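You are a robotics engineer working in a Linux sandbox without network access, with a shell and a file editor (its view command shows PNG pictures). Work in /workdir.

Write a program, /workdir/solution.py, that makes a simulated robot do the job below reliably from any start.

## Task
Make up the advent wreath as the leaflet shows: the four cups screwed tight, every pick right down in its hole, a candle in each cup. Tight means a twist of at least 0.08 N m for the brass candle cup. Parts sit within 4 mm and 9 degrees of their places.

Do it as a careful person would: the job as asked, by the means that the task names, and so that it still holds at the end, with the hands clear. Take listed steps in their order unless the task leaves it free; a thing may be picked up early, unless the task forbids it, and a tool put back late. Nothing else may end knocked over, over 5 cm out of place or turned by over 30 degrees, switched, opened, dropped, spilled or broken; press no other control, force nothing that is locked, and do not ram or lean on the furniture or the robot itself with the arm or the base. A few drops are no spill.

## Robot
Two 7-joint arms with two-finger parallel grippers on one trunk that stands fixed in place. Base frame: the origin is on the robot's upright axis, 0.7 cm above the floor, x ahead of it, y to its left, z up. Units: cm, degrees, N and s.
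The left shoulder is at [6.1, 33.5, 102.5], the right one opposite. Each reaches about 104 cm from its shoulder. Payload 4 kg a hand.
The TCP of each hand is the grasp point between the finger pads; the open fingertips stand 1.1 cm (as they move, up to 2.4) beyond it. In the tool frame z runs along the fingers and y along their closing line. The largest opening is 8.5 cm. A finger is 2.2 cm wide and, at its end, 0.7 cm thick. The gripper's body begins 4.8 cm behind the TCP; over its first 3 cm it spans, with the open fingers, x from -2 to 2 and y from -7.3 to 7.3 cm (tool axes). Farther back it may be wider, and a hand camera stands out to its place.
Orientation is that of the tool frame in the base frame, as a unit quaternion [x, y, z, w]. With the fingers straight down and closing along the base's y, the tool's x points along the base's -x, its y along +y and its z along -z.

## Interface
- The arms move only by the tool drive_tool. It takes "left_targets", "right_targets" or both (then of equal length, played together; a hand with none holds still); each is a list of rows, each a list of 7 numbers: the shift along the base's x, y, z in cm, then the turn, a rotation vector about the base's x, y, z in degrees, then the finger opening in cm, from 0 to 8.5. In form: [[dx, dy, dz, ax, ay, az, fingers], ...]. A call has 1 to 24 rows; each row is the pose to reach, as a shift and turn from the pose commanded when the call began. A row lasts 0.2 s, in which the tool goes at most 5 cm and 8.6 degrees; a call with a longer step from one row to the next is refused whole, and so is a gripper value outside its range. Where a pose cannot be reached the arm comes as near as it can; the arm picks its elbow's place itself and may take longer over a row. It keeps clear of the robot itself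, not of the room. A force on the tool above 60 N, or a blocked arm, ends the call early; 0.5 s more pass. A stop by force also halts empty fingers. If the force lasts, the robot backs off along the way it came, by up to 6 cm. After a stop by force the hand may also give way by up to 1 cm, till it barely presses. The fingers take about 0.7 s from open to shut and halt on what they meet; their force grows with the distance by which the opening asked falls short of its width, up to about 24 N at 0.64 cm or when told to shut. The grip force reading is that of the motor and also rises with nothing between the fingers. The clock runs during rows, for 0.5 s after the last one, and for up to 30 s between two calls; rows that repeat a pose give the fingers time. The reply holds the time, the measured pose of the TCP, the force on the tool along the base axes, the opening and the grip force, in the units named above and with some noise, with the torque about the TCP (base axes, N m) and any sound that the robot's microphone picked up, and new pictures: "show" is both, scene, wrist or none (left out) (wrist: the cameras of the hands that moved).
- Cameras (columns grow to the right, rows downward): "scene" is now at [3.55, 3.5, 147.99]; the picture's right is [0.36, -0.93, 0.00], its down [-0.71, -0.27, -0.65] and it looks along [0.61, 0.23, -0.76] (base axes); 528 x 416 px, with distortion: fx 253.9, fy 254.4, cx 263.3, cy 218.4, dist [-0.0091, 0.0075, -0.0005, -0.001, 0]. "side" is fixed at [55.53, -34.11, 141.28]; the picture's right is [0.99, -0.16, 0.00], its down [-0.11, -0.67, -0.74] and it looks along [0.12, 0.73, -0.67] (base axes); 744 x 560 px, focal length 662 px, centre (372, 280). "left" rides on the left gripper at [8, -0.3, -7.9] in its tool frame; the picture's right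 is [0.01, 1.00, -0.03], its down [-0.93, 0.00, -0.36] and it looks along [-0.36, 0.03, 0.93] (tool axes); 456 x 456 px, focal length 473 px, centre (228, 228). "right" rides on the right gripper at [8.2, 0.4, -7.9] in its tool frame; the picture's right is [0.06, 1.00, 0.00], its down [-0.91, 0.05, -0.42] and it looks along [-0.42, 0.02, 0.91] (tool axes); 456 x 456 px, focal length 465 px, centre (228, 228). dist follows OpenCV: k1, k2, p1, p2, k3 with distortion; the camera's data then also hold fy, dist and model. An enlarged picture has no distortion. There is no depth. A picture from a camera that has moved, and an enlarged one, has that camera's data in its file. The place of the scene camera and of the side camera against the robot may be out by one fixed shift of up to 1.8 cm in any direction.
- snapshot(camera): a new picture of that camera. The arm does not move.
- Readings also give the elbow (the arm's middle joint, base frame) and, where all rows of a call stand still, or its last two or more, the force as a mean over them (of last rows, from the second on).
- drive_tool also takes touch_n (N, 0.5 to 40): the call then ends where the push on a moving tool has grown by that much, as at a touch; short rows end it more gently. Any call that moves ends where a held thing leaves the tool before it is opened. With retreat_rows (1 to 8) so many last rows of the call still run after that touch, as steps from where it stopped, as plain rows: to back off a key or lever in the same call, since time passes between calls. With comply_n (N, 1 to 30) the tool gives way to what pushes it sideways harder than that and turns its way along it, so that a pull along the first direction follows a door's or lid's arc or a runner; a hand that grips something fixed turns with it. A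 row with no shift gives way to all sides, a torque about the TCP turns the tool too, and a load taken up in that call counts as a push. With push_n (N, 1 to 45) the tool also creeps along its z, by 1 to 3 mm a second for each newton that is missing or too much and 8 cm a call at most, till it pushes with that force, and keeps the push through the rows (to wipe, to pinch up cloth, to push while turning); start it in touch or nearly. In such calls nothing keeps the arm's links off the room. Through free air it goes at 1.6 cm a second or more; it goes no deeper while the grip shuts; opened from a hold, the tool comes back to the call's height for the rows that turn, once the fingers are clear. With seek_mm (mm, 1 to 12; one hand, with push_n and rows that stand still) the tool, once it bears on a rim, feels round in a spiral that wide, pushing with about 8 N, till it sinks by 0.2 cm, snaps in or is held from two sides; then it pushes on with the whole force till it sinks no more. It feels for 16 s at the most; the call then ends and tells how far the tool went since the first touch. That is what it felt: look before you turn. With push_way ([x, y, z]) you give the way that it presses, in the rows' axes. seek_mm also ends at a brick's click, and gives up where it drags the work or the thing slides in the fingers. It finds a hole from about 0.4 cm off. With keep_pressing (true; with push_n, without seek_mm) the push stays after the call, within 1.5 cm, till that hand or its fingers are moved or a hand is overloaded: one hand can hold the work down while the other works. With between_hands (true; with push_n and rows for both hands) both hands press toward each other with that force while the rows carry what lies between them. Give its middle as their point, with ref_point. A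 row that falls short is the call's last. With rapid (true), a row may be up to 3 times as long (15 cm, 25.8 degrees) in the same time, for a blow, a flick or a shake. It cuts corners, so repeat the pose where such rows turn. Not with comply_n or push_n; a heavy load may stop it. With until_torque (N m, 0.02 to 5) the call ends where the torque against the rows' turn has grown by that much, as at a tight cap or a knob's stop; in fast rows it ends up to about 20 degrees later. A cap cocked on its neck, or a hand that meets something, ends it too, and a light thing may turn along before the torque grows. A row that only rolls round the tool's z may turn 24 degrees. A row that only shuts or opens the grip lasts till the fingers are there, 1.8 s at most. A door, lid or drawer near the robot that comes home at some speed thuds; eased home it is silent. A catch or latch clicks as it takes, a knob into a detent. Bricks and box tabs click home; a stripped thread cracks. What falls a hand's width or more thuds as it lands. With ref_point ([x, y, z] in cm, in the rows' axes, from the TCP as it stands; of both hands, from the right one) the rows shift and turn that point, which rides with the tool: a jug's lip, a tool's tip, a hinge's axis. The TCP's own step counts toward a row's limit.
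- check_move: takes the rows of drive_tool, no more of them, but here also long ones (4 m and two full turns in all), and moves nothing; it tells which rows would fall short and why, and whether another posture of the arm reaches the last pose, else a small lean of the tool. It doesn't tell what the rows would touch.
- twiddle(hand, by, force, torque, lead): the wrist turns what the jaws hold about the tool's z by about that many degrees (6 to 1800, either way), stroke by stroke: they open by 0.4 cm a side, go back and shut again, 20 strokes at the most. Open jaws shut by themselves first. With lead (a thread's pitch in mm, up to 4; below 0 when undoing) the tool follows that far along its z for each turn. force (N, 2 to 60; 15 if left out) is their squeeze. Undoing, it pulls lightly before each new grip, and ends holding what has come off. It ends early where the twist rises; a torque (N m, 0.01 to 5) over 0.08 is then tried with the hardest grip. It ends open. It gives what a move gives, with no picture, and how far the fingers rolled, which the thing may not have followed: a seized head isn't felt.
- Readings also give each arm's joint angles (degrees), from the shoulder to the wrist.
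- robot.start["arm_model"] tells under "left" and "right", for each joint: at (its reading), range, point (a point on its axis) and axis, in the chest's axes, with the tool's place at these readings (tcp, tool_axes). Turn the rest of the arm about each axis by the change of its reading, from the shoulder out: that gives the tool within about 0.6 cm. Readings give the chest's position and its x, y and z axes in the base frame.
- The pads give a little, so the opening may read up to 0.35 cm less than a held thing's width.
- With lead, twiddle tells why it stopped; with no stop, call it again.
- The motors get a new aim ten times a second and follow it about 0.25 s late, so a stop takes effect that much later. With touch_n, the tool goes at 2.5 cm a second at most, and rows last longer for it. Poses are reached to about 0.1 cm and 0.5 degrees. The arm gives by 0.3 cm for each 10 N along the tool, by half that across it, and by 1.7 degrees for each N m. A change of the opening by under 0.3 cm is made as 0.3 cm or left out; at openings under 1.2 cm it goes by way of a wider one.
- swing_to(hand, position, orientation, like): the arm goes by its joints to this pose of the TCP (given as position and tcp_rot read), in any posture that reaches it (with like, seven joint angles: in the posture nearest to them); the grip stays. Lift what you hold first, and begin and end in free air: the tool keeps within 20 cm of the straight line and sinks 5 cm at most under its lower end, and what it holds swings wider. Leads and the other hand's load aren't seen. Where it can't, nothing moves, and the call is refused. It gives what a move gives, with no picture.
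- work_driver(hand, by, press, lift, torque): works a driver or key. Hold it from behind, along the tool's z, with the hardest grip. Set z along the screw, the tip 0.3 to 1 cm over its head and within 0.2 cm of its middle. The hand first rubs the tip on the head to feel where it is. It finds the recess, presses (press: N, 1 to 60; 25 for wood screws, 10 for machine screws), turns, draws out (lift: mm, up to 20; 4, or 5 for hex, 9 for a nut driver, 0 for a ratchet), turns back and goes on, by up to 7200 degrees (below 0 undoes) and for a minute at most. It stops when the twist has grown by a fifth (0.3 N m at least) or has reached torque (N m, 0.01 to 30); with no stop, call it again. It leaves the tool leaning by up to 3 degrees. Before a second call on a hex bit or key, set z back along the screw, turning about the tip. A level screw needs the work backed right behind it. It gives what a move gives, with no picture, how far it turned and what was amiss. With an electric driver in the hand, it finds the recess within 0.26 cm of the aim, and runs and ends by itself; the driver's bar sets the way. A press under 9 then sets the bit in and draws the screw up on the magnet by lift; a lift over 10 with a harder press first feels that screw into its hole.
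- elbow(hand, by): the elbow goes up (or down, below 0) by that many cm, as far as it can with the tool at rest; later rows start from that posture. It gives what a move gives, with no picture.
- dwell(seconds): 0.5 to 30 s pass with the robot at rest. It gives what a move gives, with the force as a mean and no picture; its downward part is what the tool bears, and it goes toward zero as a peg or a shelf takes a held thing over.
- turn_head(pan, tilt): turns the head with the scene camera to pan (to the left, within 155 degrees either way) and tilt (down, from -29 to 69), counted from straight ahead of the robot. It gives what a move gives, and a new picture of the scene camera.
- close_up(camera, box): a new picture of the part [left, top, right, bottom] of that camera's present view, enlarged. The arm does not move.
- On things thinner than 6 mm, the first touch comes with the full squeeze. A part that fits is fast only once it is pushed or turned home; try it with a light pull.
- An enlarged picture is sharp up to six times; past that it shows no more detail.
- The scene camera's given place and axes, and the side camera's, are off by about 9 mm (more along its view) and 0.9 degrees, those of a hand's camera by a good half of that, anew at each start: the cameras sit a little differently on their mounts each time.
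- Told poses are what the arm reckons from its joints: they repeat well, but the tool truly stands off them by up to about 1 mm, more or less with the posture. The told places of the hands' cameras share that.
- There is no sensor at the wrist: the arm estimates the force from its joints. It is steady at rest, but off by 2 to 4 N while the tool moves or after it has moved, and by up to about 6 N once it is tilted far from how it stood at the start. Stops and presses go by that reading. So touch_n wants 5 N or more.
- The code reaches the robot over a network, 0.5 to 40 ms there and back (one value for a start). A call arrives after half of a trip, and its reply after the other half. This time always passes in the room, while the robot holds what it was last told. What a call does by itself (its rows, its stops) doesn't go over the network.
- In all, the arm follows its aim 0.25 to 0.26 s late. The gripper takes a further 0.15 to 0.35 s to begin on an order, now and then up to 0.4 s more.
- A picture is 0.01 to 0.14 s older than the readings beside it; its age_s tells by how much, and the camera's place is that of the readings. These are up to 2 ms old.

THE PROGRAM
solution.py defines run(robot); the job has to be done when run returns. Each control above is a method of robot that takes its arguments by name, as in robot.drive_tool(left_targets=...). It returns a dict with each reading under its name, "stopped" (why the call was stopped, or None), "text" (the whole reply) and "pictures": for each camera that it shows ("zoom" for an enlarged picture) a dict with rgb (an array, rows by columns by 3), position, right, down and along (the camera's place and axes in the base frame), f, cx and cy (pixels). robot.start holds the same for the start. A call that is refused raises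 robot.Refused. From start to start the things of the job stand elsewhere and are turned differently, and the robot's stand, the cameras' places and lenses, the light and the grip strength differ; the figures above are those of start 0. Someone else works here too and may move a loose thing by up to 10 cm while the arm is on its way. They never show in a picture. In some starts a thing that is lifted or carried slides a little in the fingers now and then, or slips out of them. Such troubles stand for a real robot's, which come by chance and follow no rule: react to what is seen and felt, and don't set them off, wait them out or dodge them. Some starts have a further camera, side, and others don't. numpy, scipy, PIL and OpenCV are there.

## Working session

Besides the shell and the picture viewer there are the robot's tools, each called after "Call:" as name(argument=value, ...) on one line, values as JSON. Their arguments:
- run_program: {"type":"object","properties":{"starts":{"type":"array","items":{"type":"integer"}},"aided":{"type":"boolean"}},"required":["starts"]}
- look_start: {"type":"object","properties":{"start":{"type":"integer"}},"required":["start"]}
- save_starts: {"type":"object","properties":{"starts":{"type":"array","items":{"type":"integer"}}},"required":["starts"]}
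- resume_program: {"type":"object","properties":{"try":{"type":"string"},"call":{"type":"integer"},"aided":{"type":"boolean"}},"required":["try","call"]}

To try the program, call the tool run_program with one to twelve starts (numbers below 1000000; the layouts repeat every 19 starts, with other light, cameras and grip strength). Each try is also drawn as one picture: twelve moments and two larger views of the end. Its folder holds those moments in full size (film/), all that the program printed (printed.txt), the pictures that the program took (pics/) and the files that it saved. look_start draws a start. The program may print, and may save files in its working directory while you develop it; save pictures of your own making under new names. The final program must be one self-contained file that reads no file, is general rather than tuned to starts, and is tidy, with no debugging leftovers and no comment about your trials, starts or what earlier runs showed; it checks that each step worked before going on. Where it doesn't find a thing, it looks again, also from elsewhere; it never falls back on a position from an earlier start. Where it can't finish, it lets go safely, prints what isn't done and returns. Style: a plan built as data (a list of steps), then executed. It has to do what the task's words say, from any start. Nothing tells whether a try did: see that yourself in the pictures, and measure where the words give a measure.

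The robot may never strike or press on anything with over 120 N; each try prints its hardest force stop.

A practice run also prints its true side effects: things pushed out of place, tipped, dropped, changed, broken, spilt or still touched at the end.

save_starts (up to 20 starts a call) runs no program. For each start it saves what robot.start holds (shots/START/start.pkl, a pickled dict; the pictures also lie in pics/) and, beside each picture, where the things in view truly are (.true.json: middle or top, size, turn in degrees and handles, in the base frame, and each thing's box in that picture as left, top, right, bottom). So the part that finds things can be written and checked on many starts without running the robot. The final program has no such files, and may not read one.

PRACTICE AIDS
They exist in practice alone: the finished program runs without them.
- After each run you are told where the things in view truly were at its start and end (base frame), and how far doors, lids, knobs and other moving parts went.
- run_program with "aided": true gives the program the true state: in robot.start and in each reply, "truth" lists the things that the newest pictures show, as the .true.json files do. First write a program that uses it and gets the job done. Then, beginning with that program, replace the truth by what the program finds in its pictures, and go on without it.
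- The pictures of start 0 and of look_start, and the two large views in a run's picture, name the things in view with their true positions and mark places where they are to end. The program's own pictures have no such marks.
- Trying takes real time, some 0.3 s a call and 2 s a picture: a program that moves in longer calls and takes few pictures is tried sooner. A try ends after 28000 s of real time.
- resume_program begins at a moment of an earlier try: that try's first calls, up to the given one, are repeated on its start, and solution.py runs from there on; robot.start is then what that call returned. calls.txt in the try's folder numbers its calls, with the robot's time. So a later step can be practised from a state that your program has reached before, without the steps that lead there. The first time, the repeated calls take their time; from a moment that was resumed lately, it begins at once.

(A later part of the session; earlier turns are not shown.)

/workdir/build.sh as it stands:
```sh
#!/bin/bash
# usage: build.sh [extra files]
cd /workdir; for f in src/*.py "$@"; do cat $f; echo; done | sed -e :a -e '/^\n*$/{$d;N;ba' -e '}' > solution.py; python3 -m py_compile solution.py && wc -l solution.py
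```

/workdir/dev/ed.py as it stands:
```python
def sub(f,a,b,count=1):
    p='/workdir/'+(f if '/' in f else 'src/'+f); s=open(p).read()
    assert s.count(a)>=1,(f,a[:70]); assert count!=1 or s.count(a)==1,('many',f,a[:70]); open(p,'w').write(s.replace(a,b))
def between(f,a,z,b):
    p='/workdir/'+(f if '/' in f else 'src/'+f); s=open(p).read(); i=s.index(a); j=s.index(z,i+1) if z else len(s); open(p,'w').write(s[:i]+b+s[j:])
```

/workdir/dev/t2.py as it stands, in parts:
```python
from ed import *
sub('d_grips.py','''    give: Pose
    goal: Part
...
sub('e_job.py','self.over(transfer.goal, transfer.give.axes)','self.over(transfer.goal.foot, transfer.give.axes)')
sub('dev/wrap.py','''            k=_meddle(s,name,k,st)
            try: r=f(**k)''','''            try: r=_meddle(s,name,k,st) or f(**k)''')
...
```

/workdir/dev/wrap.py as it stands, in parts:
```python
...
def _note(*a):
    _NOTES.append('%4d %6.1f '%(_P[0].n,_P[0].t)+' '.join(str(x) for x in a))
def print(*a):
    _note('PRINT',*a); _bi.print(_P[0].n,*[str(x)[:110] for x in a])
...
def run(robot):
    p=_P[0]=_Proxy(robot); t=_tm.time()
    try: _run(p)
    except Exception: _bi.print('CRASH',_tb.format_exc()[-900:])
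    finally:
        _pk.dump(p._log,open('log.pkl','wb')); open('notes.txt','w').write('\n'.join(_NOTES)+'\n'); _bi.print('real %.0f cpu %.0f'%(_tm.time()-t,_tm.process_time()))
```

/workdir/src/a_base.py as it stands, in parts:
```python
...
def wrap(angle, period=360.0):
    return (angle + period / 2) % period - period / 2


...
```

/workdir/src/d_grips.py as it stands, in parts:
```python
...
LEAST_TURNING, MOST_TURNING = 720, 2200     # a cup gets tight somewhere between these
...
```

Call:
run_program(starts=[48,50,52,53,54,56,7,13,58,57,41,10], aided=true)

```text
start 48: the program ran to its end; ended at 152 s after 74 calls; force stops 0; side effects: aw cup2 is still touched; picture: runs/016_start48/film.png
truly, at the start (base frame, cm): large birch slice middle [68.9, 15.4, 76.9], turned -71.0 degrees; tall red candle middle [55.5, 37.6, 79.9], turned 17.0 degrees; tall red candle middle [62.0, 39.0, 79.9], turned -87.0 degrees; tall red candle middle [68.5, 40.4, 79.9], turned -155.0 degrees; tall red candle middle [75.1, 41.8, 79.9], turned 154.0 degrees; silver ball pick middle [51.5, 29.2, 77.3], turned -144.0 degrees; boxwood pick middle [58.6, -11.0, 77.3], turned 6.0 degrees; frosted cone pick middle [58.1, 30.4, 77.6], turned -180.0 degrees; boxwood pick middle [65.7, -8.8, 77.3], turned -174.0 degrees; silver ball pick middle [64.7, 31.6, 77.3], turned 126.0 degrees; boxwood pick middle [72.8, -6.5, 77.3], turned 107.0 degrees; frosted cone pick middle [71.2, 32.8, 77.6], turned 123.0 degrees; boxwood pick middle [79.9, -4.2, 77.3], turned -105.0 degrees; brass candle cup middle [51.0, 21.8, 75.6], turned -76.0 degrees; brass candle cup middle [50.5, 13.0, 75.6], turned -82.0 degrees; brass candle cup middle [51.5, 7.3, 75.6], turned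 -73.0 degrees
truly, at the end (base frame, cm): large birch slice middle [68.9, 15.4, 76.9], turned -71.0 degrees; tall red candle middle [55.5, 37.6, 79.9], turned 17.0 degrees; tall red candle middle [62.0, 39.0, 79.9], turned -87.0 degrees; tall red candle middle [68.5, 40.4, 79.9], turned -155.0 degrees; tall red candle middle [75.1, 41.8, 79.9], turned 154.0 degrees; silver ball pick middle [51.5, 29.2, 77.3], turned -144.0 degrees; boxwood pick middle [58.6, -11.0, 77.3], turned 6.0 degrees; frosted cone pick middle [58.1, 30.4, 77.6], turned -180.0 degrees; boxwood pick middle [65.7, -8.8, 77.3], turned -174.0 degrees; silver ball pick middle [64.7, 31.6, 77.3], turned 126.0 degrees; boxwood pick middle [72.8, -6.5, 77.3], turned 107.0 degrees; frosted cone pick middle [71.2, 32.8, 77.6], turned 123.0 degrees; boxwood pick middle [79.9, -4.2, 77.3], turned -105.0 degrees; brass candle cup middle [51.0, 21.8, 75.6], turned -76.0 degrees; brass candle cup middle [50.5, 13.0, 75.6], turned -82.0 degrees; brass candle cup middle [75.4, 12.2, 80.7], turned -172.0 degrees
CRASH Traceback (most recent call last):
  File "solution.py", line 1725, in run
    try: _run(p)
         ~~~~^^^
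  File "solution.py", line 1656, in run
    while steps and job.carry_out(*steps[0]):
                    ~~~~~~~~~~~~~^^^^^^^^^^^
  File "solution.py", line 1285, in carry_out
    getattr(self, action)(*arguments)
    ~~~~~~~~~~~~~~~~~~~~~^^^^^^^^^^^^
  File "solution.py", line 1687, in g
    try: r=f(*a,**k)
           ~^^^^^^^^
  File "solution.py", line 1632, in tighten
    strokes.run_down()
    ~~~~~~~~~~~~~~~~^^
  File "solution.py", line 1687, in g
    try: r=f(*a,**k)
           ~^^^^^^^^
  File "solution.py", line 1181, in run_down
    self.idle_twists += [self.arm.twist] * (self.turned < LEAST_TURNING)
                        ~~~~~~~~~~~~~~~~~^~~~~~~~~~~~~~~~~~~~~~~~~~~~~~~
TypeError: can't multiply sequence by non-int of type 'numpy.bool'

real 110 cpu 12

start 50: the program ran to its end; ended at 145 s after 71 calls; force stops 0; side effects: aw cup1 is still touched; picture: runs/016_start50/film.png
truly, at the start (base frame, cm): large birch slice middle [70.1, -0.8, 76.6], turned -83.0 degrees; tall red candle middle [58.9, 24.5, 80.1], turned -90.0 degrees; tall red candle middle [66.5, 24.9, 80.1], turned -103.0 degrees; tall red candle middle [74.0, 25.2, 80.1], turned -165.0 degrees; tall red candle middle [81.6, 25.6, 80.1], turned 153.0 degrees; silver ball pick middle [54.4, 17.3, 77.1], turned -53.0 degrees; boxwood pick middle [55.8, -22.9, 77.1], turned -116.0 degrees; frosted cone pick middle [62.0, 17.0, 77.4], turned 153.0 degrees; boxwood pick middle [63.8, -20.1, 77.1], turned -91.0 degrees; silver ball pick middle [69.5, 16.8, 77.1], turned 133.0 degrees; boxwood pick middle [71.7, -17.4, 77.1], turned -50.0 degrees; frosted cone pick middle [77.1, 16.6, 77.4], turned 83.0 degrees; boxwood pick middle [79.7, -14.6, 77.1],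 turned 131.0 degrees; brass candle cup middle [53.1, 6.2, 75.2], turned 46.0 degrees; brass candle cup middle [51.6, -1.9, 75.2], turned 61.0 degrees; brass candle cup middle [54.8, -7.3, 75.2], turned -87.0 degrees
truly, at the end (base frame, cm): large birch slice middle [70.1, -0.8, 76.6], turned -84.0 degrees; tall red candle middle [58.9, 24.5, 80.1], turned -90.0 degrees; tall red candle middle [66.5, 24.9, 80.1], turned -103.0 degrees; tall red candle middle [74.0, 25.2, 80.1], turned -165.0 degrees; tall red candle middle [81.6, 25.6, 80.1], turned 153.0 degrees; silver ball pick middle [54.4, 17.3, 77.1], turned -53.0 degrees; boxwood pick middle [55.8, -22.9, 77.1], turned -116.0 degrees; frosted cone pick middle [62.0, 17.0, 77.4], turned 153.0 degrees; boxwood pick middle [63.8, -20.1, 77.1], turned -91.0 degrees; silver ball pick middle [69.5, 16.8, 77.1], turned 133.0 degrees; boxwood pick middle [71.7, -17.4, 77.1], turned -50.0 degrees; frosted cone pick middle [77.1, 16.6, 77.4], turned 83.0 degrees; boxwood pick middle [79.7, -14.6, 77.1], turned 131.0 degrees; brass candle cup middle [53.1, 6.2, 75.2], turned 46.0 degrees; brass candle cup middle [76.5, -5.9, 81.0], turned -48.0 degrees; brass candle cup middle [54.8, -7.3, 75.2], turned -87.0 degrees
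CRASH Traceback (most recent call last):
  File "solution.py", line 1725, in run
    try: _run(p)
         ~~~~^^^
  File "solution.py", line 1656, in run
    while steps and job.carry_out(*steps[0]):
                    ~~~~~~~~~~~~~^^^^^^^^^^^
  File "solution.py", line 1285, in carry_out
    getattr(self, action)(*arguments)
    ~~~~~~~~~~~~~~~~~~~~~^^^^^^^^^^^^
  File "solution.py", line 1687, in g
    try: r=f(*a,**k)
           ~^^^^^^^^
  File "solution.py", line 1632, in tighten
    strokes.run_down()
    ~~~~~~~~~~~~~~~~^^
  File "solution.py", line 1687, in g
    try: r=f(*a,**k)
           ~^^^^^^^^
  File "solution.py", line 1181, in run_down
    self.idle_twists += [self.arm.twist] * (self.turned < LEAST_TURNING)
                        ~~~~~~~~~~~~~~~~~^~~~~~~~~~~~~~~~~~~~~~~~~~~~~~~
TypeError: can't multiply sequence by non-int of type 'numpy.bool'

real 101 cpu 11

start 52: the program ran to its end; ended at 214 s after 109 calls; force stops 0; side effects: aw cup1 is still touched; picture: runs/016_start52/film.png
truly, at the start (base frame, cm): large birch slice middle [67.7, -5.2, 76.0], turned -100.0 degrees; tall red candle middle [56.0, 20.9, 79.1], turned -141.0 degrees; tall red candle middle [62.4, 23.3, 79.1], turned -30.0 degrees; tall red candle middle [68.8, 25.6, 79.1], turned 60.0 degrees; tall red candle middle [75.1, 28.0, 79.1], turned -92.0 degrees; silver ball pick middle [60.7, 8.9, 76.4], turned 169.0 degrees; boxwood pick middle [55.8, -23.8, 76.4], turned 128.0 degrees; frosted cone pick middle [67.3, 10.5, 76.7], turned -164.0 degrees; boxwood pick middle [63.3, -24.3, 76.4], turned -75.0 degrees; silver ball pick middle [73.9, 12.2, 76.4], turned -70.0 degrees; boxwood pick middle [70.8, -24.7, 76.4], turned 159.0 degrees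; frosted cone pick middle [80.5, 13.8, 76.7], turned -67.0 degrees; boxwood pick middle [78.4, -25.2, 76.4], turned 155.0 degrees; brass candle cup middle [52.1, 9.0, 74.7], turned -108.0 degrees; brass candle cup middle [52.1, 1.6, 74.7], turned -67.0 degrees; brass candle cup middle [53.1, -4.9, 74.7], turned -158.0 degrees
truly, at the end (base frame, cm): large birch slice middle [67.7, -5.3, 76.0], turned -100.0 degrees; tall red candle middle [56.0, 20.9, 79.1], turned -141.0 degrees; tall red candle middle [62.4, 23.3, 79.1], turned -30.0 degrees; tall red candle middle [68.8, 25.6, 79.1], turned 60.0 degrees; tall red candle middle [75.1, 28.0, 79.1], turned -92.0 degrees; silver ball pick middle [60.7, 8.9, 76.4], turned 169.0 degrees; boxwood pick middle [55.8, -23.8, 76.4], turned 128.0 degrees; frosted cone pick middle [67.3, 10.5, 76.7], turned -164.0 degrees; boxwood pick middle [63.3, -24.3, 76.4], turned -75.0 degrees; silver ball pick middle [73.9, 12.2, 76.4], turned -70.0 degrees; boxwood pick middle [70.8, -24.7, 76.4], turned 159.0 degrees; frosted cone pick middle [80.5, 13.8, 76.7], turned -67.0 degrees; boxwood pick middle [78.4, -25.2, 76.4], turned 155.0 degrees; brass candle cup middle [52.1, 9.0, 74.7], turned -108.0 degrees; brass candle cup middle [71.9, -11.3, 79.8], turned 129.0 degrees; brass candle cup middle [53.1, -4.9, 74.7], turned -158.0 degrees
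CRASH Traceback (most recent call last):
  File "solution.py", line 1725, in run
    try: _run(p)
         ~~~~^^^
  File "solution.py", line 1656, in run
    while steps and job.carry_out(*steps[0]):
                    ~~~~~~~~~~~~~^^^^^^^^^^^
  File "solution.py", line 1285, in carry_out
    getattr(self, action)(*arguments)
    ~~~~~~~~~~~~~~~~~~~~~^^^^^^^^^^^^
  File "solution.py", line 1687, in g
    try: r=f(*a,**k)
           ~^^^^^^^^
  File "solution.py", line 1632, in tighten
    strokes.run_down()
    ~~~~~~~~~~~~~~~~^^
  File "solution.py", line 1687, in g
    try: r=f(*a,**k)
           ~^^^^^^^^
  File "solution.py", line 1181, in run_down
    self.idle_twists += [self.arm.twist] * (self.turned < LEAST_TURNING)
                        ~~~~~~~~~~~~~~~~~^~~~~~~~~~~~~~~~~~~~~~~~~~~~~~~
TypeError: can't multiply sequence by non-int of type 'numpy.bool'

real 263 cpu 9

start 53: the program ran to its end; ended at 170 s after 87 calls; force stops 0; side effects: aw cup1 is still touched; picture: runs/016_start53/film.png
truly, at the start (base frame, cm): large birch slice middle [70.0, -8.1, 77.5], turned -103.0 degrees; tall red candle middle [60.3, 19.5, 80.8], turned -153.0 degrees; tall red candle middle [67.4, 21.4, 80.8], turned -178.0 degrees; tall red candle middle [74.5, 23.3, 80.8], turned -109.0 degrees; tall red candle middle [81.6, 25.3, 80.8], turned -26.0 degrees; silver ball pick middle [57.4, 11.0, 77.9], turned 96.0 degrees; boxwood pick middle [51.9, -22.5, 77.9], turned 32.0 degrees; frosted cone pick middle [64.7, 11.0, 78.2], turned 112.0 degrees; boxwood pick middle [60.0, -24.0, 77.9], turned 138.0 degrees; silver ball pick middle [72.1, 10.9, 77.9], turned -170.0 degrees; boxwood pick middle [68.0, -25.5, 77.9], turned 78.0 degrees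; frosted cone pick middle [79.4, 10.8, 78.2], turned -150.0 degrees; boxwood pick middle [76.1, -27.0, 77.9], turned -169.0 degrees; brass candle cup middle [54.2, 5.7, 76.1], turned -105.0 degrees; brass candle cup middle [51.8, -0.8, 76.1], turned -107.0 degrees; brass candle cup middle [51.6, -6.7, 76.1], turned -101.0 degrees
truly, at the end (base frame, cm): large birch slice middle [70.0, -8.1, 77.5], turned -103.0 degrees; tall red candle middle [60.3, 19.5, 80.8], turned -153.0 degrees; tall red candle middle [67.4, 21.4, 80.8], turned -178.0 degrees; tall red candle middle [74.5, 23.3, 80.8], turned -109.0 degrees; tall red candle middle [81.6, 25.3, 80.8], turned -26.0 degrees; silver ball pick middle [57.4, 11.0, 77.9], turned 96.0 degrees; boxwood pick middle [51.9, -22.5, 77.9], turned 32.0 degrees; frosted cone pick middle [64.7, 11.0, 78.2], turned 112.0 degrees; boxwood pick middle [60.0, -24.0, 77.9], turned 138.0 degrees; silver ball pick middle [72.1, 10.9, 77.9], turned -170.0 degrees; boxwood pick middle [68.0, -25.5, 77.9], turned 78.0 degrees; frosted cone pick middle [79.4, 10.8, 78.2], turned -150.0 degrees; boxwood pick middle [76.1, -27.0, 77.9], turned -169.0 degrees; brass candle cup middle [54.2, 5.7, 76.1], turned -105.0 degrees; brass candle cup middle [74.3, -14.9, 81.7], turned 109.0 degrees; brass candle cup middle [51.6, -6.7, 76.1], turned -101.0 degrees
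52 place: the cup slipped out of the fingers
CRASH Traceback (most recent call last):
  File "solution.py", line 1725, in run
    try: _run(p)
         ~~~~^^^
  File "solution.py", line 1656, in run
    while steps and job.carry_out(*steps[0]):
                    ~~~~~~~~~~~~~^^^^^^^^^^^
  File "solution.py", line 1285, in carry_out
    getattr(self, action)(*arguments)
    ~~~~~~~~~~~~~~~~~~~~~^^^^^^^^^^^^
  File "solution.py", line 1687, in g
    try: r=f(*a,**k)
           ~^^^^^^^^
  File "solution.py", line 1632, in tighten
    strokes.run_down()
    ~~~~~~~~~~~~~~~~^^
  File "solution.py", line 1687, in g
    try: r=f(*a,**k)
           ~^^^^^^^^
  File "solution.py", line 1181, in run_down
    self.idle_twists += [self.arm.twist] * (self.turned < LEAST_TURNING)
                        ~~~~~~~~~~~~~~~~~^~~~~~~~~~~~~~~~~~~~~~~~~~~~~~~
TypeError: can't multiply sequence by non-int of type 'numpy.bool'

real 126 cpu 14

start 54: the program ran to its end; ended at 150 s after 74 calls; force stops 0; side effects: aw cup2 is still touched; picture: runs/016_start54/film.png
truly, at the start (base frame, cm): large birch slice middle [66.6, 19.4, 76.3], turned -77.0 degrees; tall red candle middle [50.2, 42.9, 79.3], turned 2.0 degrees; tall red candle middle [56.4, 45.4, 79.3], turned -62.0 degrees; tall red candle middle [62.5, 47.9, 79.3], turned -63.0 degrees; tall red candle middle [68.7, 50.4, 79.3], turned -115.0 degrees; silver ball pick middle [53.5, 36.2, 76.7], turned -177.0 degrees; boxwood pick middle [57.4, -5.4, 76.7], turned -160.0 degrees; frosted cone pick middle [60.0, 37.2, 77.0], turned -49.0 degrees; boxwood pick middle [63.6, -1.4, 76.7], turned -107.0 degrees; silver ball pick middle [66.6, 38.3, 76.7], turned 28.0 degrees; boxwood pick middle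 [69.9, 2.5, 76.7], turned -65.0 degrees; frosted cone pick middle [73.2, 39.3, 77.0], turned 130.0 degrees; boxwood pick middle [76.2, 6.4, 76.7], turned -26.0 degrees; brass candle cup middle [49.9, 28.5, 75.0], turned -71.0 degrees; brass candle cup middle [52.3, 16.2, 75.0], turned -84.0 degrees; brass candle cup middle [53.1, 10.6, 75.0], turned -83.0 degrees
truly, at the end (base frame, cm): large birch slice middle [66.6, 19.4, 76.3], turned -77.0 degrees; tall red candle middle [50.2, 42.9, 79.3], turned 2.0 degrees; tall red candle middle [56.4, 45.4, 79.3], turned -62.0 degrees; tall red candle middle [62.5, 47.9, 79.3], turned -63.0 degrees; tall red candle middle [68.7, 50.4, 79.3], turned -115.0 degrees; silver ball pick middle [53.5, 36.2, 76.7], turned -177.0 degrees; boxwood pick middle [57.4, -5.4, 76.7], turned -160.0 degrees; frosted cone pick middle [60.0, 37.2, 77.0], turned -49.0 degrees; boxwood pick middle [63.6, -1.4, 76.7], turned -107.0 degrees; silver ball pick middle [66.6, 38.3, 76.7], turned 28.0 degrees; boxwood pick middle [69.9, 2.5, 76.7], turned -65.0 degrees; frosted cone pick middle [73.2, 39.3, 77.0], turned 130.0 degrees; boxwood pick middle [76.2, 6.4, 76.7], turned -26.0 degrees; brass candle cup middle [49.9, 28.5, 75.0], turned -71.0 degrees; brass candle cup middle [52.3, 16.2, 75.0], turned -84.0 degrees; brass candle cup middle [72.8, 15.6, 80.0], turned 145.0 degrees
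CRASH Traceback (most recent call last):
  File "solution.py", line 1725, in run
    try: _run(p)
         ~~~~^^^
  File "solution.py", line 1656, in run
    while steps and job.carry_out(*steps[0]):
                    ~~~~~~~~~~~~~^^^^^^^^^^^
  File "solution.py", line 1285, in carry_out
    getattr(self, action)(*arguments)
    ~~~~~~~~~~~~~~~~~~~~~^^^^^^^^^^^^
  File "solution.py", line 1687, in g
    try: r=f(*a,**k)
           ~^^^^^^^^
  File "solution.py", line 1632, in tighten
    strokes.run_down()
    ~~~~~~~~~~~~~~~~^^
  File "solution.py", line 1687, in g
    try: r=f(*a,**k)
           ~^^^^^^^^
  File "solution.py", line 1181, in run_down
    self.idle_twists += [self.arm.twist] * (self.turned < LEAST_TURNING)
                        ~~~~~~~~~~~~~~~~~^~~~~~~~~~~~~~~~~~~~~~~~~~~~~~~
TypeError: can't multiply sequence by non-int of type 'numpy.bool'

real 108 cpu 11

start 56: the program ran to its end; ended at 145 s after 71 calls; force stops 0; side effects: aw cup3 is still touched; picture: runs/016_start56/film.png
truly, at the start (base frame, cm): large birch slice middle [72.4, 18.4, 76.1], turned -81.0 degrees; tall red candle middle [50.2, 44.3, 79.1], turned -179.0 degrees; tall red candle middle [56.7, 46.2, 79.1], turned 9.0 degrees; tall red candle middle [63.1, 48.1, 79.1], turned 93.0 degrees; tall red candle middle [69.5, 49.9, 79.1], turned -127.0 degrees; silver ball pick middle [58.7, 34.9, 76.5], turned 128.0 degrees; boxwood pick middle [60.1, -0.1, 76.5], turned 27.0 degrees; frosted cone pick middle [65.2, 36.4, 76.8], turned 42.0 degrees; boxwood pick middle [67.5, 0.8, 76.5], turned -170.0 degrees; silver ball pick middle [71.8, 37.9, 76.5], turned -147.0 degrees; boxwood pick middle [74.9, 1.7, 76.5], turned -158.0 degrees;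 frosted cone pick middle [78.3, 39.4, 76.8], turned -153.0 degrees; boxwood pick middle [82.3, 2.5, 76.5], turned -88.0 degrees; brass candle cup middle [51.0, 30.0, 74.8], turned -101.0 degrees; brass candle cup middle [55.1, 19.8, 74.8], turned -50.0 degrees; brass candle cup middle [57.7, 12.7, 74.8], turned -93.0 degrees
truly, at the end (base frame, cm): large birch slice middle [72.4, 18.4, 76.1], turned -82.0 degrees; tall red candle middle [50.2, 44.3, 79.1], turned -179.0 degrees; tall red candle middle [56.7, 46.2, 79.1], turned 9.0 degrees; tall red candle middle [63.1, 48.1, 79.1], turned 93.0 degrees; tall red candle middle [69.5, 49.9, 79.1], turned -127.0 degrees; silver ball pick middle [58.7, 34.9, 76.5], turned 128.0 degrees; boxwood pick middle [60.1, -0.1, 76.5], turned 27.0 degrees; frosted cone pick middle [65.2, 36.4, 76.8], turned 42.0 degrees; boxwood pick middle [67.5, 0.8, 76.5], turned -170.0 degrees; silver ball pick middle [71.8, 37.9, 76.5], turned -147.0 degrees; boxwood pick middle [74.9, 1.7, 76.5], turned -158.0 degrees; frosted cone pick middle [78.3, 39.4, 76.8], turned -153.0 degrees; boxwood pick middle [82.3, 2.5, 76.5], turned -88.0 degrees; brass candle cup middle [51.0, 30.0, 74.8], turned -101.0 degrees; brass candle cup middle [55.1, 19.8, 74.8], turned -50.0 degrees; brass candle cup middle [57.7, 12.7, 74.8], turned -93.0 degrees
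CRASH Traceback (most recent call last):
  File "solution.py", line 1725, in run
    try: _run(p)
         ~~~~^^^
  File "solution.py", line 1656, in run
    while steps and job.carry_out(*steps[0]):
                    ~~~~~~~~~~~~~^^^^^^^^^^^
  File "solution.py", line 1285, in carry_out
    getattr(self, action)(*arguments)
    ~~~~~~~~~~~~~~~~~~~~~^^^^^^^^^^^^
  File "solution.py", line 1687, in g
    try: r=f(*a,**k)
           ~^^^^^^^^
  File "solution.py", line 1632, in tighten
    strokes.run_down()
    ~~~~~~~~~~~~~~~~^^
  File "solution.py", line 1687, in g
    try: r=f(*a,**k)
           ~^^^^^^^^
  File "solution.py", line 1181, in run_down
    self.idle_twists += [self.arm.twist] * (self.turned < LEAST_TURNING)
                        ~~~~~~~~~~~~~~~~~^~~~~~~~~~~~~~~~~~~~~~~~~~~~~~~
TypeError: can't multiply sequence by non-int of type 'numpy.bool'

real 103 cpu 11

start 7: the program ran to its end; ended at 151 s after 72 calls; force stops 0; side effects: aw cup2 is still touched; picture: runs/016_start7/film.png
truly, at the start (base frame, cm): large birch slice middle [72.3, 2.3, 75.8], turned 24.0 degrees; tall red candle middle [56.1, 29.8, 78.8], turned -123.0 degrees; tall red candle middle [62.5, 29.0, 78.8], turned -73.0 degrees; tall red candle middle [68.9, 28.1, 78.8], turned -19.0 degrees; tall red candle middle [75.3, 27.3, 78.8], turned 169.0 degrees; silver ball pick middle [55.7, 20.9, 76.2], turned 74.0 degrees; boxwood pick middle [59.4, -21.7, 76.2], turned -46.0 degrees; frosted cone pick middle [62.1, 19.8, 76.5], turned -167.0 degrees; boxwood pick middle [66.7, -21.6, 76.2], turned 174.0 degrees; silver ball pick middle [68.5, 18.7, 76.2], turned 168.0 degrees; boxwood pick middle [73.9, -21.5, 76.2], turned 151.0 degrees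; frosted cone pick middle [74.9, 17.6, 76.5], turned -14.0 degrees; boxwood pick middle [81.1, -21.3, 76.2], turned 72.0 degrees; brass candle cup middle [55.3, 9.4, 74.6], turned -87.0 degrees; brass candle cup middle [57.8, 1.2, 74.6], turned -114.0 degrees; brass candle cup middle [55.8, -3.8, 74.6], turned -82.0 degrees
truly, at the end (base frame, cm): large birch slice middle [72.3, 2.3, 75.8], turned 24.0 degrees; tall red candle middle [56.1, 29.8, 78.8], turned -123.0 degrees; tall red candle middle [62.5, 29.0, 78.8], turned -73.0 degrees; tall red candle middle [68.9, 28.1, 78.8], turned -19.0 degrees; tall red candle middle [75.3, 27.3, 78.8], turned 169.0 degrees; silver ball pick middle [55.7, 20.9, 76.2], turned 74.0 degrees; boxwood pick middle [59.4, -21.7, 76.2], turned -46.0 degrees; frosted cone pick middle [62.1, 19.8, 76.5], turned -167.0 degrees; boxwood pick middle [66.7, -21.6, 76.2], turned 174.0 degrees; silver ball pick middle [68.5, 18.7, 76.2], turned 168.0 degrees; boxwood pick middle [73.9, -21.5, 76.2], turned 151.0 degrees; frosted cone pick middle [74.9, 17.6, 76.5], turned -14.0 degrees; boxwood pick middle [81.1, -21.3, 76.2], turned 72.0 degrees; brass candle cup middle [55.3, 9.4, 74.6], turned -87.0 degrees; brass candle cup middle [57.8, 1.2, 74.6], turned -114.0 degrees; brass candle cup middle [78.9, -0.2, 79.5], turned -170.0 degrees
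CRASH Traceback (most recent call last):
  File "solution.py", line 1725, in run
    try: _run(p)
         ~~~~^^^
  File "solution.py", line 1656, in run
    while steps and job.carry_out(*steps[0]):
                    ~~~~~~~~~~~~~^^^^^^^^^^^
  File "solution.py", line 1285, in carry_out
    getattr(self, action)(*arguments)
    ~~~~~~~~~~~~~~~~~~~~~^^^^^^^^^^^^
  File "solution.py", line 1687, in g
    try: r=f(*a,**k)
           ~^^^^^^^^
  File "solution.py", line 1632, in tighten
    strokes.run_down()
    ~~~~~~~~~~~~~~~~^^
  File "solution.py", line 1687, in g
    try: r=f(*a,**k)
           ~^^^^^^^^
  File "solution.py", line 1181, in run_down
    self.idle_twists += [self.arm.twist] * (self.turned < LEAST_TURNING)
                        ~~~~~~~~~~~~~~~~~^~~~~~~~~~~~~~~~~~~~~~~~~~~~~~~
TypeError: can't multiply sequence by non-int of type 'numpy.bool'

real 107 cpu 13

start 13: the program ran to its end; ended at 154 s after 72 calls; force stops 0; side effects: aw cup3 is still touched; picture: runs/016_start13/film.png
truly, at the start (base frame, cm): large birch slice middle [67.1, -11.0, 77.0], turned -98.0 degrees; tall red candle middle [59.6, 19.2, 80.0], turned -137.0 degrees; tall red candle middle [66.2, 18.6, 80.0], turned -133.0 degrees; tall red candle middle [72.7, 18.0, 80.0], turned -82.0 degrees; tall red candle middle [79.3, 17.3, 80.0], turned -177.0 degrees; silver ball pick middle [60.3, 8.8, 77.4], turned 24.0 degrees; boxwood pick middle [50.6, -29.8, 77.4], turned -90.0 degrees; frosted cone pick middle [66.8, 8.1, 77.7], turned -5.0 degrees; boxwood pick middle [57.9, -30.8, 77.4], turned -161.0 degrees; silver ball pick middle [73.4, 7.3, 77.4], turned -123.0 degrees; boxwood pick middle [65.2, -31.7, 77.4], turned -52.0 degrees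; frosted cone pick middle [79.9, 6.6, 77.7], turned -114.0 degrees; boxwood pick middle [72.4, -32.7, 77.4], turned 130.0 degrees; brass candle cup middle [53.5, 7.2, 75.7], turned -146.0 degrees; brass candle cup middle [53.1, -0.2, 75.7], turned -109.0 degrees; brass candle cup middle [53.2, -8.0, 75.7], turned 65.0 degrees
truly, at the end (base frame, cm): large birch slice middle [67.1, -11.1, 77.0], turned -98.0 degrees; tall red candle middle [59.6, 19.2, 80.0], turned -137.0 degrees; tall red candle middle [66.2, 18.6, 80.0], turned -133.0 degrees; tall red candle middle [72.7, 18.0, 80.0], turned -82.0 degrees; tall red candle middle [79.3, 17.3, 80.0], turned -177.0 degrees; silver ball pick middle [60.3, 8.8, 77.4], turned 24.0 degrees; boxwood pick middle [50.6, -29.8, 77.4], turned -90.0 degrees; frosted cone pick middle [66.8, 8.1, 77.7], turned -5.0 degrees; boxwood pick middle [57.9, -30.8, 77.4], turned -161.0 degrees; silver ball pick middle [73.4, 7.3, 77.4], turned -123.0 degrees; boxwood pick middle [65.2, -31.7, 77.4], turned -52.0 degrees; frosted cone pick middle [79.9, 6.6, 77.7], turned -114.0 degrees; boxwood pick middle [72.4, -32.7, 77.4], turned 130.0 degrees; brass candle cup middle [53.5, 7.2, 75.7], turned -146.0 degrees; brass candle cup middle [53.1, -0.2, 75.7], turned -109.0 degrees; brass candle cup middle [53.2, -8.0, 75.7], turned 65.0 degrees
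CRASH Traceback (most recent call last):
  File "solution.py", line 1725, in run
    try: _run(p)
         ~~~~^^^
  File "solution.py", line 1656, in run
    while steps and job.carry_out(*steps[0]):
                    ~~~~~~~~~~~~~^^^^^^^^^^^
  File "solution.py", line 1285, in carry_out
    getattr(self, action)(*arguments)
    ~~~~~~~~~~~~~~~~~~~~~^^^^^^^^^^^^
  File "solution.py", line 1687, in g
    try: r=f(*a,**k)
           ~^^^^^^^^
  File "solution.py", line 1632, in tighten
    strokes.run_down()
    ~~~~~~~~~~~~~~~~^^
  File "solution.py", line 1687, in g
    try: r=f(*a,**k)
           ~^^^^^^^^
  File "solution.py", line 1181, in run_down
    self.idle_twists += [self.arm.twist] * (self.turned < LEAST_TURNING)
                        ~~~~~~~~~~~~~~~~~^~~~~~~~~~~~~~~~~~~~~~~~~~~~~~~
TypeError: can't multiply sequence by non-int of type 'numpy.bool'

real 113 cpu 13

start 58: the program ran to its end; ended at 138 s after 71 calls; force stops 0; side effects: aw cup3 is still touched; picture: runs/016_start58/film.png
truly, at the start (base frame, cm): large birch slice middle [69.7, 11.6, 76.3], turned -85.0 degrees; tall red candle middle [54.2, 38.9, 79.5], turned -104.0 degrees; tall red candle middle [61.2, 38.3, 79.5], turned 57.0 degrees; tall red candle middle [68.2, 37.6, 79.5], turned 166.0 degrees; tall red candle middle [75.2, 37.0, 79.5], turned -149.0 degrees; silver ball pick middle [59.9, 29.4, 76.7], turned -64.0 degrees; boxwood pick middle [56.3, -13.8, 76.7], turned -93.0 degrees; frosted cone pick middle [66.7, 27.7, 77.0], turned 49.0 degrees; boxwood pick middle [64.1, -13.1, 76.7], turned -132.0 degrees; silver ball pick middle [73.5, 25.9, 76.7], turned -75.0 degrees; boxwood pick middle [71.9, -12.4, 76.7], turned 36.0 degrees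; frosted cone pick middle [80.3, 24.1, 77.0], turned -95.0 degrees; boxwood pick middle [79.7, -11.7, 76.7], turned -174.0 degrees; brass candle cup middle [53.7, 24.1, 75.0], turned -82.0 degrees; brass candle cup middle [53.4, 15.2, 75.0], turned -81.0 degrees; brass candle cup middle [56.5, 5.1, 75.0], turned -100.0 degrees
truly, at the end (base frame, cm): large birch slice middle [69.7, 11.6, 76.3], turned -86.0 degrees; tall red candle middle [54.2, 38.9, 79.5], turned -104.0 degrees; tall red candle middle [61.2, 38.3, 79.5], turned 57.0 degrees; tall red candle middle [68.2, 37.6, 79.5], turned 166.0 degrees; tall red candle middle [75.2, 37.0, 79.5], turned -149.0 degrees; silver ball pick middle [59.9, 29.4, 76.7], turned -64.0 degrees; boxwood pick middle [56.3, -13.8, 76.7], turned -93.0 degrees; frosted cone pick middle [66.7, 27.7, 77.0], turned 49.0 degrees; boxwood pick middle [64.1, -13.1, 76.7], turned -132.0 degrees; silver ball pick middle [73.5, 25.9, 76.7], turned -75.0 degrees; boxwood pick middle [71.9, -12.4, 76.7], turned 36.0 degrees; frosted cone pick middle [80.3, 24.1, 77.0], turned -95.0 degrees; boxwood pick middle [79.7, -11.7, 76.7], turned -174.0 degrees; brass candle cup middle [53.7, 24.1, 75.0], turned -82.0 degrees; brass candle cup middle [53.4, 15.2, 75.0], turned -81.0 degrees; brass candle cup middle [56.5, 5.1, 75.0], turned -100.0 degrees
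CRASH Traceback (most recent call last):
  File "solution.py", line 1725, in run
    try: _run(p)
         ~~~~^^^
  File "solution.py", line 1656, in run
    while steps and job.carry_out(*steps[0]):
                    ~~~~~~~~~~~~~^^^^^^^^^^^
  File "solution.py", line 1285, in carry_out
    getattr(self, action)(*arguments)
    ~~~~~~~~~~~~~~~~~~~~~^^^^^^^^^^^^
  File "solution.py", line 1687, in g
    try: r=f(*a,**k)
           ~^^^^^^^^
  File "solution.py", line 1632, in tighten
    strokes.run_down()
    ~~~~~~~~~~~~~~~~^^
  File "solution.py", line 1687, in g
    try: r=f(*a,**k)
           ~^^^^^^^^
  File "solution.py", line 1181, in run_down
    self.idle_twists += [self.arm.twist] * (self.turned < LEAST_TURNING)
                        ~~~~~~~~~~~~~~~~~^~~~~~~~~~~~~~~~~~~~~~~~~~~~~~~
TypeError: can't multiply sequence by non-int of type 'numpy.bool'

real 102 cpu 11

start 57: the program ran to its end; ended at 154 s after 72 calls; force stops 0; side effects: aw cup3 is still touched; picture: runs/016_start57/film.png
truly, at the start (base frame, cm): large birch slice middle [66.1, 21.5, 75.9], turned -65.0 degrees; tall red candle middle [46.3, 43.0, 78.9], turned -130.0 degrees; tall red candle middle [52.4, 45.2, 78.9], turned 21.0 degrees; tall red candle middle [58.5, 47.5, 78.9], turned -51.0 degrees; tall red candle middle [64.6, 49.8, 78.9], turned -179.0 degrees; silver ball pick middle [54.2, 34.5, 76.4], turned -155.0 degrees; boxwood pick middle [56.9, 1.9, 76.4], turned -156.0 degrees; frosted cone pick middle [60.0, 37.4, 76.6], turned -109.0 degrees; boxwood pick middle [64.0, 2.9, 76.4], turned 159.0 degrees; silver ball pick middle [65.9, 40.2, 76.4], turned 174.0 degrees; boxwood pick middle [71.2, 3.9, 76.4], turned 157.0 degrees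; frosted cone pick middle [71.7, 43.1, 76.6], turned -80.0 degrees; boxwood pick middle [78.4, 4.9, 76.4], turned 170.0 degrees; brass candle cup middle [45.8, 33.1, 74.7], turned -163.0 degrees; brass candle cup middle [49.6, 26.5, 74.7], turned 176.0 degrees; brass candle cup middle [52.5, 17.3, 74.7], turned -94.0 degrees
truly, at the end (base frame, cm): large birch slice middle [66.1, 21.5, 75.9], turned -65.0 degrees; tall red candle middle [46.3, 43.0, 78.9], turned -130.0 degrees; tall red candle middle [52.4, 45.2, 78.9], turned 21.0 degrees; tall red candle middle [58.5, 47.5, 78.9], turned -51.0 degrees; tall red candle middle [64.6, 49.8, 78.9], turned -179.0 degrees; silver ball pick middle [54.2, 34.5, 76.4], turned -155.0 degrees; boxwood pick middle [56.9, 1.9, 76.4], turned -156.0 degrees; frosted cone pick middle [60.0, 37.4, 76.6], turned -109.0 degrees; boxwood pick middle [64.0, 2.9, 76.4], turned 159.0 degrees; silver ball pick middle [65.9, 40.2, 76.4], turned 174.0 degrees; boxwood pick middle [71.2, 3.9, 76.4], turned 157.0 degrees; frosted cone pick middle [71.7, 43.1, 76.6], turned -80.0 degrees; boxwood pick middle [78.4, 4.9, 76.4], turned 170.0 degrees; brass candle cup middle [45.8, 33.1, 74.7], turned -163.0 degrees; brass candle cup middle [49.6, 26.5, 74.7], turned 176.0 degrees; brass candle cup middle [52.5, 17.3, 74.7], turned -94.0 degrees
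CRASH Traceback (most recent call last):
  File "solution.py", line 1725, in run
    try: _run(p)
         ~~~~^^^
  File "solution.py", line 1656, in run
    while steps and job.carry_out(*steps[0]):
                    ~~~~~~~~~~~~~^^^^^^^^^^^
  File "solution.py", line 1285, in carry_out
    getattr(self, action)(*arguments)
    ~~~~~~~~~~~~~~~~~~~~~^^^^^^^^^^^^
  File "solution.py", line 1687, in g
    try: r=f(*a,**k)
           ~^^^^^^^^
  File "solution.py", line 1632, in tighten
    strokes.run_down()
    ~~~~~~~~~~~~~~~~^^
  File "solution.py", line 1687, in g
    try: r=f(*a,**k)
           ~^^^^^^^^
  File "solution.py", line 1181, in run_down
    self.idle_twists += [self.arm.twist] * (self.turned < LEAST_TURNING)
                        ~~~~~~~~~~~~~~~~~^~~~~~~~~~~~~~~~~~~~~~~~~~~~~~~
TypeError: can't multiply sequence by non-int of type 'numpy.bool'

real 112 cpu 15

start 41: the program ran to its end; ended at 157 s after 76 calls; force stops 0; side effects: aw cup1 is still touched; picture: runs/016_start41/film.png
truly, at the start (base frame, cm): large birch slice middle [66.4, 12.5, 76.4], turned -97.0 degrees; tall red candle middle [52.6, 37.4, 79.8], turned -5.0 degrees; tall red candle middle [59.6, 40.1, 79.8], turned 131.0 degrees; tall red candle middle [66.5, 42.8, 79.8], turned 44.0 degrees; tall red candle middle [73.5, 45.5, 79.8], turned 168.0 degrees; silver ball pick middle [54.1, 26.2, 76.8], turned 105.0 degrees; boxwood pick middle [56.6, -10.3, 76.8], turned -41.0 degrees; frosted cone pick middle [60.8, 29.4, 77.1], turned -45.0 degrees; boxwood pick middle [64.9, -10.8, 76.8], turned 92.0 degrees; silver ball pick middle [67.5, 32.6, 76.8], turned -113.0 degrees; boxwood pick middle [73.2, -11.4, 76.8], turned 143.0 degrees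; frosted cone pick middle [74.2, 35.8, 77.1], turned -33.0 degrees; boxwood pick middle [81.5, -11.9, 76.8], turned 60.0 degrees; brass candle cup middle [46.8, 26.4, 75.0], turned 178.0 degrees; brass candle cup middle [49.8, 15.7, 75.0], turned -56.0 degrees; brass candle cup middle [53.1, 3.6, 75.0], turned -85.0 degrees
truly, at the end (base frame, cm): large birch slice middle [66.4, 12.4, 76.4], turned -97.0 degrees; tall red candle middle [52.6, 37.4, 79.8], turned -5.0 degrees; tall red candle middle [59.6, 40.1, 79.8], turned 131.0 degrees; tall red candle middle [66.5, 42.8, 79.8], turned 44.0 degrees; tall red candle middle [73.5, 45.5, 79.8], turned 168.0 degrees; silver ball pick middle [54.1, 26.2, 76.8], turned 105.0 degrees; boxwood pick middle [56.6, -10.3, 76.8], turned -41.0 degrees; frosted cone pick middle [60.8, 29.4, 77.1], turned -45.0 degrees; boxwood pick middle [64.9, -10.8, 76.8], turned 92.0 degrees; silver ball pick middle [67.5, 32.6, 76.8], turned -113.0 degrees; boxwood pick middle [73.2, -11.4, 76.8], turned 143.0 degrees; frosted cone pick middle [74.2, 35.8, 77.1], turned -33.0 degrees; boxwood pick middle [81.5, -11.9, 76.8], turned 60.0 degrees; brass candle cup middle [46.8, 26.4, 75.0], turned 178.0 degrees; brass candle cup middle [71.4, 6.0, 80.5], turned 159.0 degrees; brass candle cup middle [53.1, 3.6, 75.0], turned -85.0 degrees
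CRASH Traceback (most recent call last):
  File "solution.py", line 1725, in run
    try: _run(p)
         ~~~~^^^
  File "solution.py", line 1656, in run
    while steps and job.carry_out(*steps[0]):
                    ~~~~~~~~~~~~~^^^^^^^^^^^
  File "solution.py", line 1285, in carry_out
    getattr(self, action)(*arguments)
    ~~~~~~~~~~~~~~~~~~~~~^^^^^^^^^^^^
  File "solution.py", line 1687, in g
    try: r=f(*a,**k)
           ~^^^^^^^^
  File "solution.py", line 1632, in tighten
    strokes.run_down()
    ~~~~~~~~~~~~~~~~^^
  File "solution.py", line 1687, in g
    try: r=f(*a,**k)
           ~^^^^^^^^
  File "solution.py", line 1181, in run_down
    self.idle_twists += [self.arm.twist] * (self.turned < LEAST_TURNING)
                        ~~~~~~~~~~~~~~~~~^~~~~~~~~~~~~~~~~~~~~~~~~~~~~~~
TypeError: can't multiply sequence by non-int of type 'numpy.bool'

real 115 cpu 12

start 10: the program ran to its end; ended at 140 s after 70 calls; force stops 0; side effects: aw cup2 is still touched; picture: runs/016_start10/film.png
truly, at the start (base frame, cm): large birch slice middle [68.9, 15.4, 76.9], turned -71.0 degrees; tall red candle middle [55.5, 37.6, 79.9], turned 17.0 degrees; tall red candle middle [62.0, 39.0, 79.9], turned -87.0 degrees; tall red candle middle [68.5, 40.4, 79.9], turned -155.0 degrees; tall red candle middle [75.1, 41.8, 79.9], turned 154.0 degrees; silver ball pick middle [51.5, 29.2, 77.3], turned -144.0 degrees; boxwood pick middle [58.6, -11.0, 77.3], turned 6.0 degrees; frosted cone pick middle [58.1, 30.4, 77.6], turned -180.0 degrees; boxwood pick middle [65.7, -8.8, 77.3], turned -174.0 degrees; silver ball pick middle [64.7, 31.6, 77.3], turned 126.0 degrees; boxwood pick middle [72.8, -6.5, 77.3], turned 107.0 degrees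; frosted cone pick middle [71.2, 32.8, 77.6], turned 123.0 degrees; boxwood pick middle [79.9, -4.2, 77.3], turned -105.0 degrees; brass candle cup middle [51.0, 21.8, 75.6], turned -76.0 degrees; brass candle cup middle [50.5, 13.0, 75.6], turned -82.0 degrees; brass candle cup middle [51.5, 7.3, 75.6], turned -73.0 degrees
truly, at the end (base frame, cm): large birch slice middle [68.9, 15.4, 76.9], turned -71.0 degrees; tall red candle middle [55.5, 37.6, 79.9], turned 17.0 degrees; tall red candle middle [62.0, 39.0, 79.9], turned -87.0 degrees; tall red candle middle [68.5, 40.4, 79.9], turned -155.0 degrees; tall red candle middle [75.1, 41.8, 79.9], turned 154.0 degrees; silver ball pick middle [51.5, 29.2, 77.3], turned -144.0 degrees; boxwood pick middle [58.6, -11.0, 77.3], turned 6.0 degrees; frosted cone pick middle [58.1, 30.4, 77.6], turned -180.0 degrees; boxwood pick middle [65.7, -8.8, 77.3], turned -174.0 degrees; silver ball pick middle [64.7, 31.6, 77.3], turned 126.0 degrees; boxwood pick middle [72.8, -6.5, 77.3], turned 107.0 degrees; frosted cone pick middle [71.2, 32.8, 77.6], turned 123.0 degrees; boxwood pick middle [79.9, -4.2, 77.3], turned -105.0 degrees; brass candle cup middle [51.0, 21.8, 75.6], turned -76.0 degrees; brass candle cup middle [50.5, 13.0, 75.6], turned -82.0 degrees; brass candle cup middle [75.4, 12.3, 80.7], turned 176.0 degrees
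CRASH Traceback (most recent call last):
  File "solution.py", line 1725, in run
    try: _run(p)
         ~~~~^^^
  File "solution.py", line 1656, in run
    while steps and job.carry_out(*steps[0]):
                    ~~~~~~~~~~~~~^^^^^^^^^^^
  File "solution.py", line 1285, in carry_out
    getattr(self, action)(*arguments)
    ~~~~~~~~~~~~~~~~~~~~~^^^^^^^^^^^^
  File "solution.py", line 1687, in g
    try: r=f(*a,**k)
           ~^^^^^^^^
  File "solution.py", line 1632, in tighten
    strokes.run_down()
    ~~~~~~~~~~~~~~~~^^
  File "solution.py", line 1687, in g
    try: r=f(*a,**k)
           ~^^^^^^^^
  File "solution.py", line 1181, in run_down
    self.idle_twists += [self.arm.twist] * (self.turned < LEAST_TURNING)
                        ~~~~~~~~~~~~~~~~~^~~~~~~~~~~~~~~~~~~~~~~~~~~~~~~
TypeError: can't multiply sequence by non-int of type 'numpy.bool'

real 94 cpu 10
```

```bash
cd /workdir/dev && python3 - <<'EOF'
from ed import *
sub('d_grips.py','''            self.idle_twists += [self.arm.twist] * (self.turned < LEAST_TURNING)
''','''            if self.turned < LEAST_TURNING:
                self.idle_twists.append(self.arm.twist)
''')
sub('dev/wrap.py',"except Exception: _bi.print('CRASH',_tb.format_exc()[-900:])","except Exception as e: _note(_tb.format_exc()); _bi.print('CRASH',repr(e)[:150])")
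EOF
cd ..; ./build.sh dev/wrap.py; rm -rf runs/016*/pics runs/016*/film; cd dev; python3 ti.py '016*' 1 | cut -c1-200 | grep -v '^0.*cup[0-9]'| grep '^  '; df -h /workdir | tail -1
```

```text
1729 solution.py
    (-0.15 -0.58 -0.16) (0.01 -0.02 -0.60) (0.01 -0.02 -0.60)
    (0.14 -0.54 -0.16) (-0.07 0.03 -0.62) (-0.08 0.03 -0.62)
    (-0.18 -0.44 -0.15) (0.00 0.06 -0.17) (-0.04 -0.06 -0.20) (0.19 -0.09 -0.18) (-0.15 -0.01 -0.59) (-0.13 -0.04 -0.73)
    (-0.09 -0.56 0.12) (-0.02 0.02 -0.03) (0.12 -0.08 0.11) (-0.09 -0.01 -0.21) (-0.07 -0.01 -0.25)
    (0.22 -0.48 0.05) (-0.04 0.03 -0.46) (-0.04 0.03 -0.46)
    (0.30 -0.32 1.26) (0.11 -0.11 1.25) (-0.22 0.20 1.24) (-0.05 0.02 1.21) (0.08 0.08 1.21) (-0.04 -0.03 1.23) (-0.19 -0.07 1.27) (0.23 0.05 1.21) (-0.05 -0.20 1.24) (-0.02 0.11 1.23) (-0.26 0.07 1.2
    (0.12 -0.51 -0.10) (0.02 -0.01 -0.56) (0.02 0.00 -0.56)
    (-0.12 -0.60 -0.33) (0.01 0.03 -0.40) (-0.03 0.00 -0.79) (-0.04 0.00 -0.79)
    (-0.16 -0.55 0.00) (-0.05 0.02 -0.48) (-0.04 0.02 -0.48)
    (-0.07 -0.56 -0.28) (-0.05 -0.06 -0.75) (-0.05 -0.06 -0.75)
    (-0.22 -0.50 0.30) (0.07 0.03 -0.16) (0.07 0.02 -0.15)
    (0.19 -0.48 0.20) (0.04 -0.04 -0.26) (0.04 -0.05 -0.27)
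/dev/vda        252G  4.1G   78G   6% /
```

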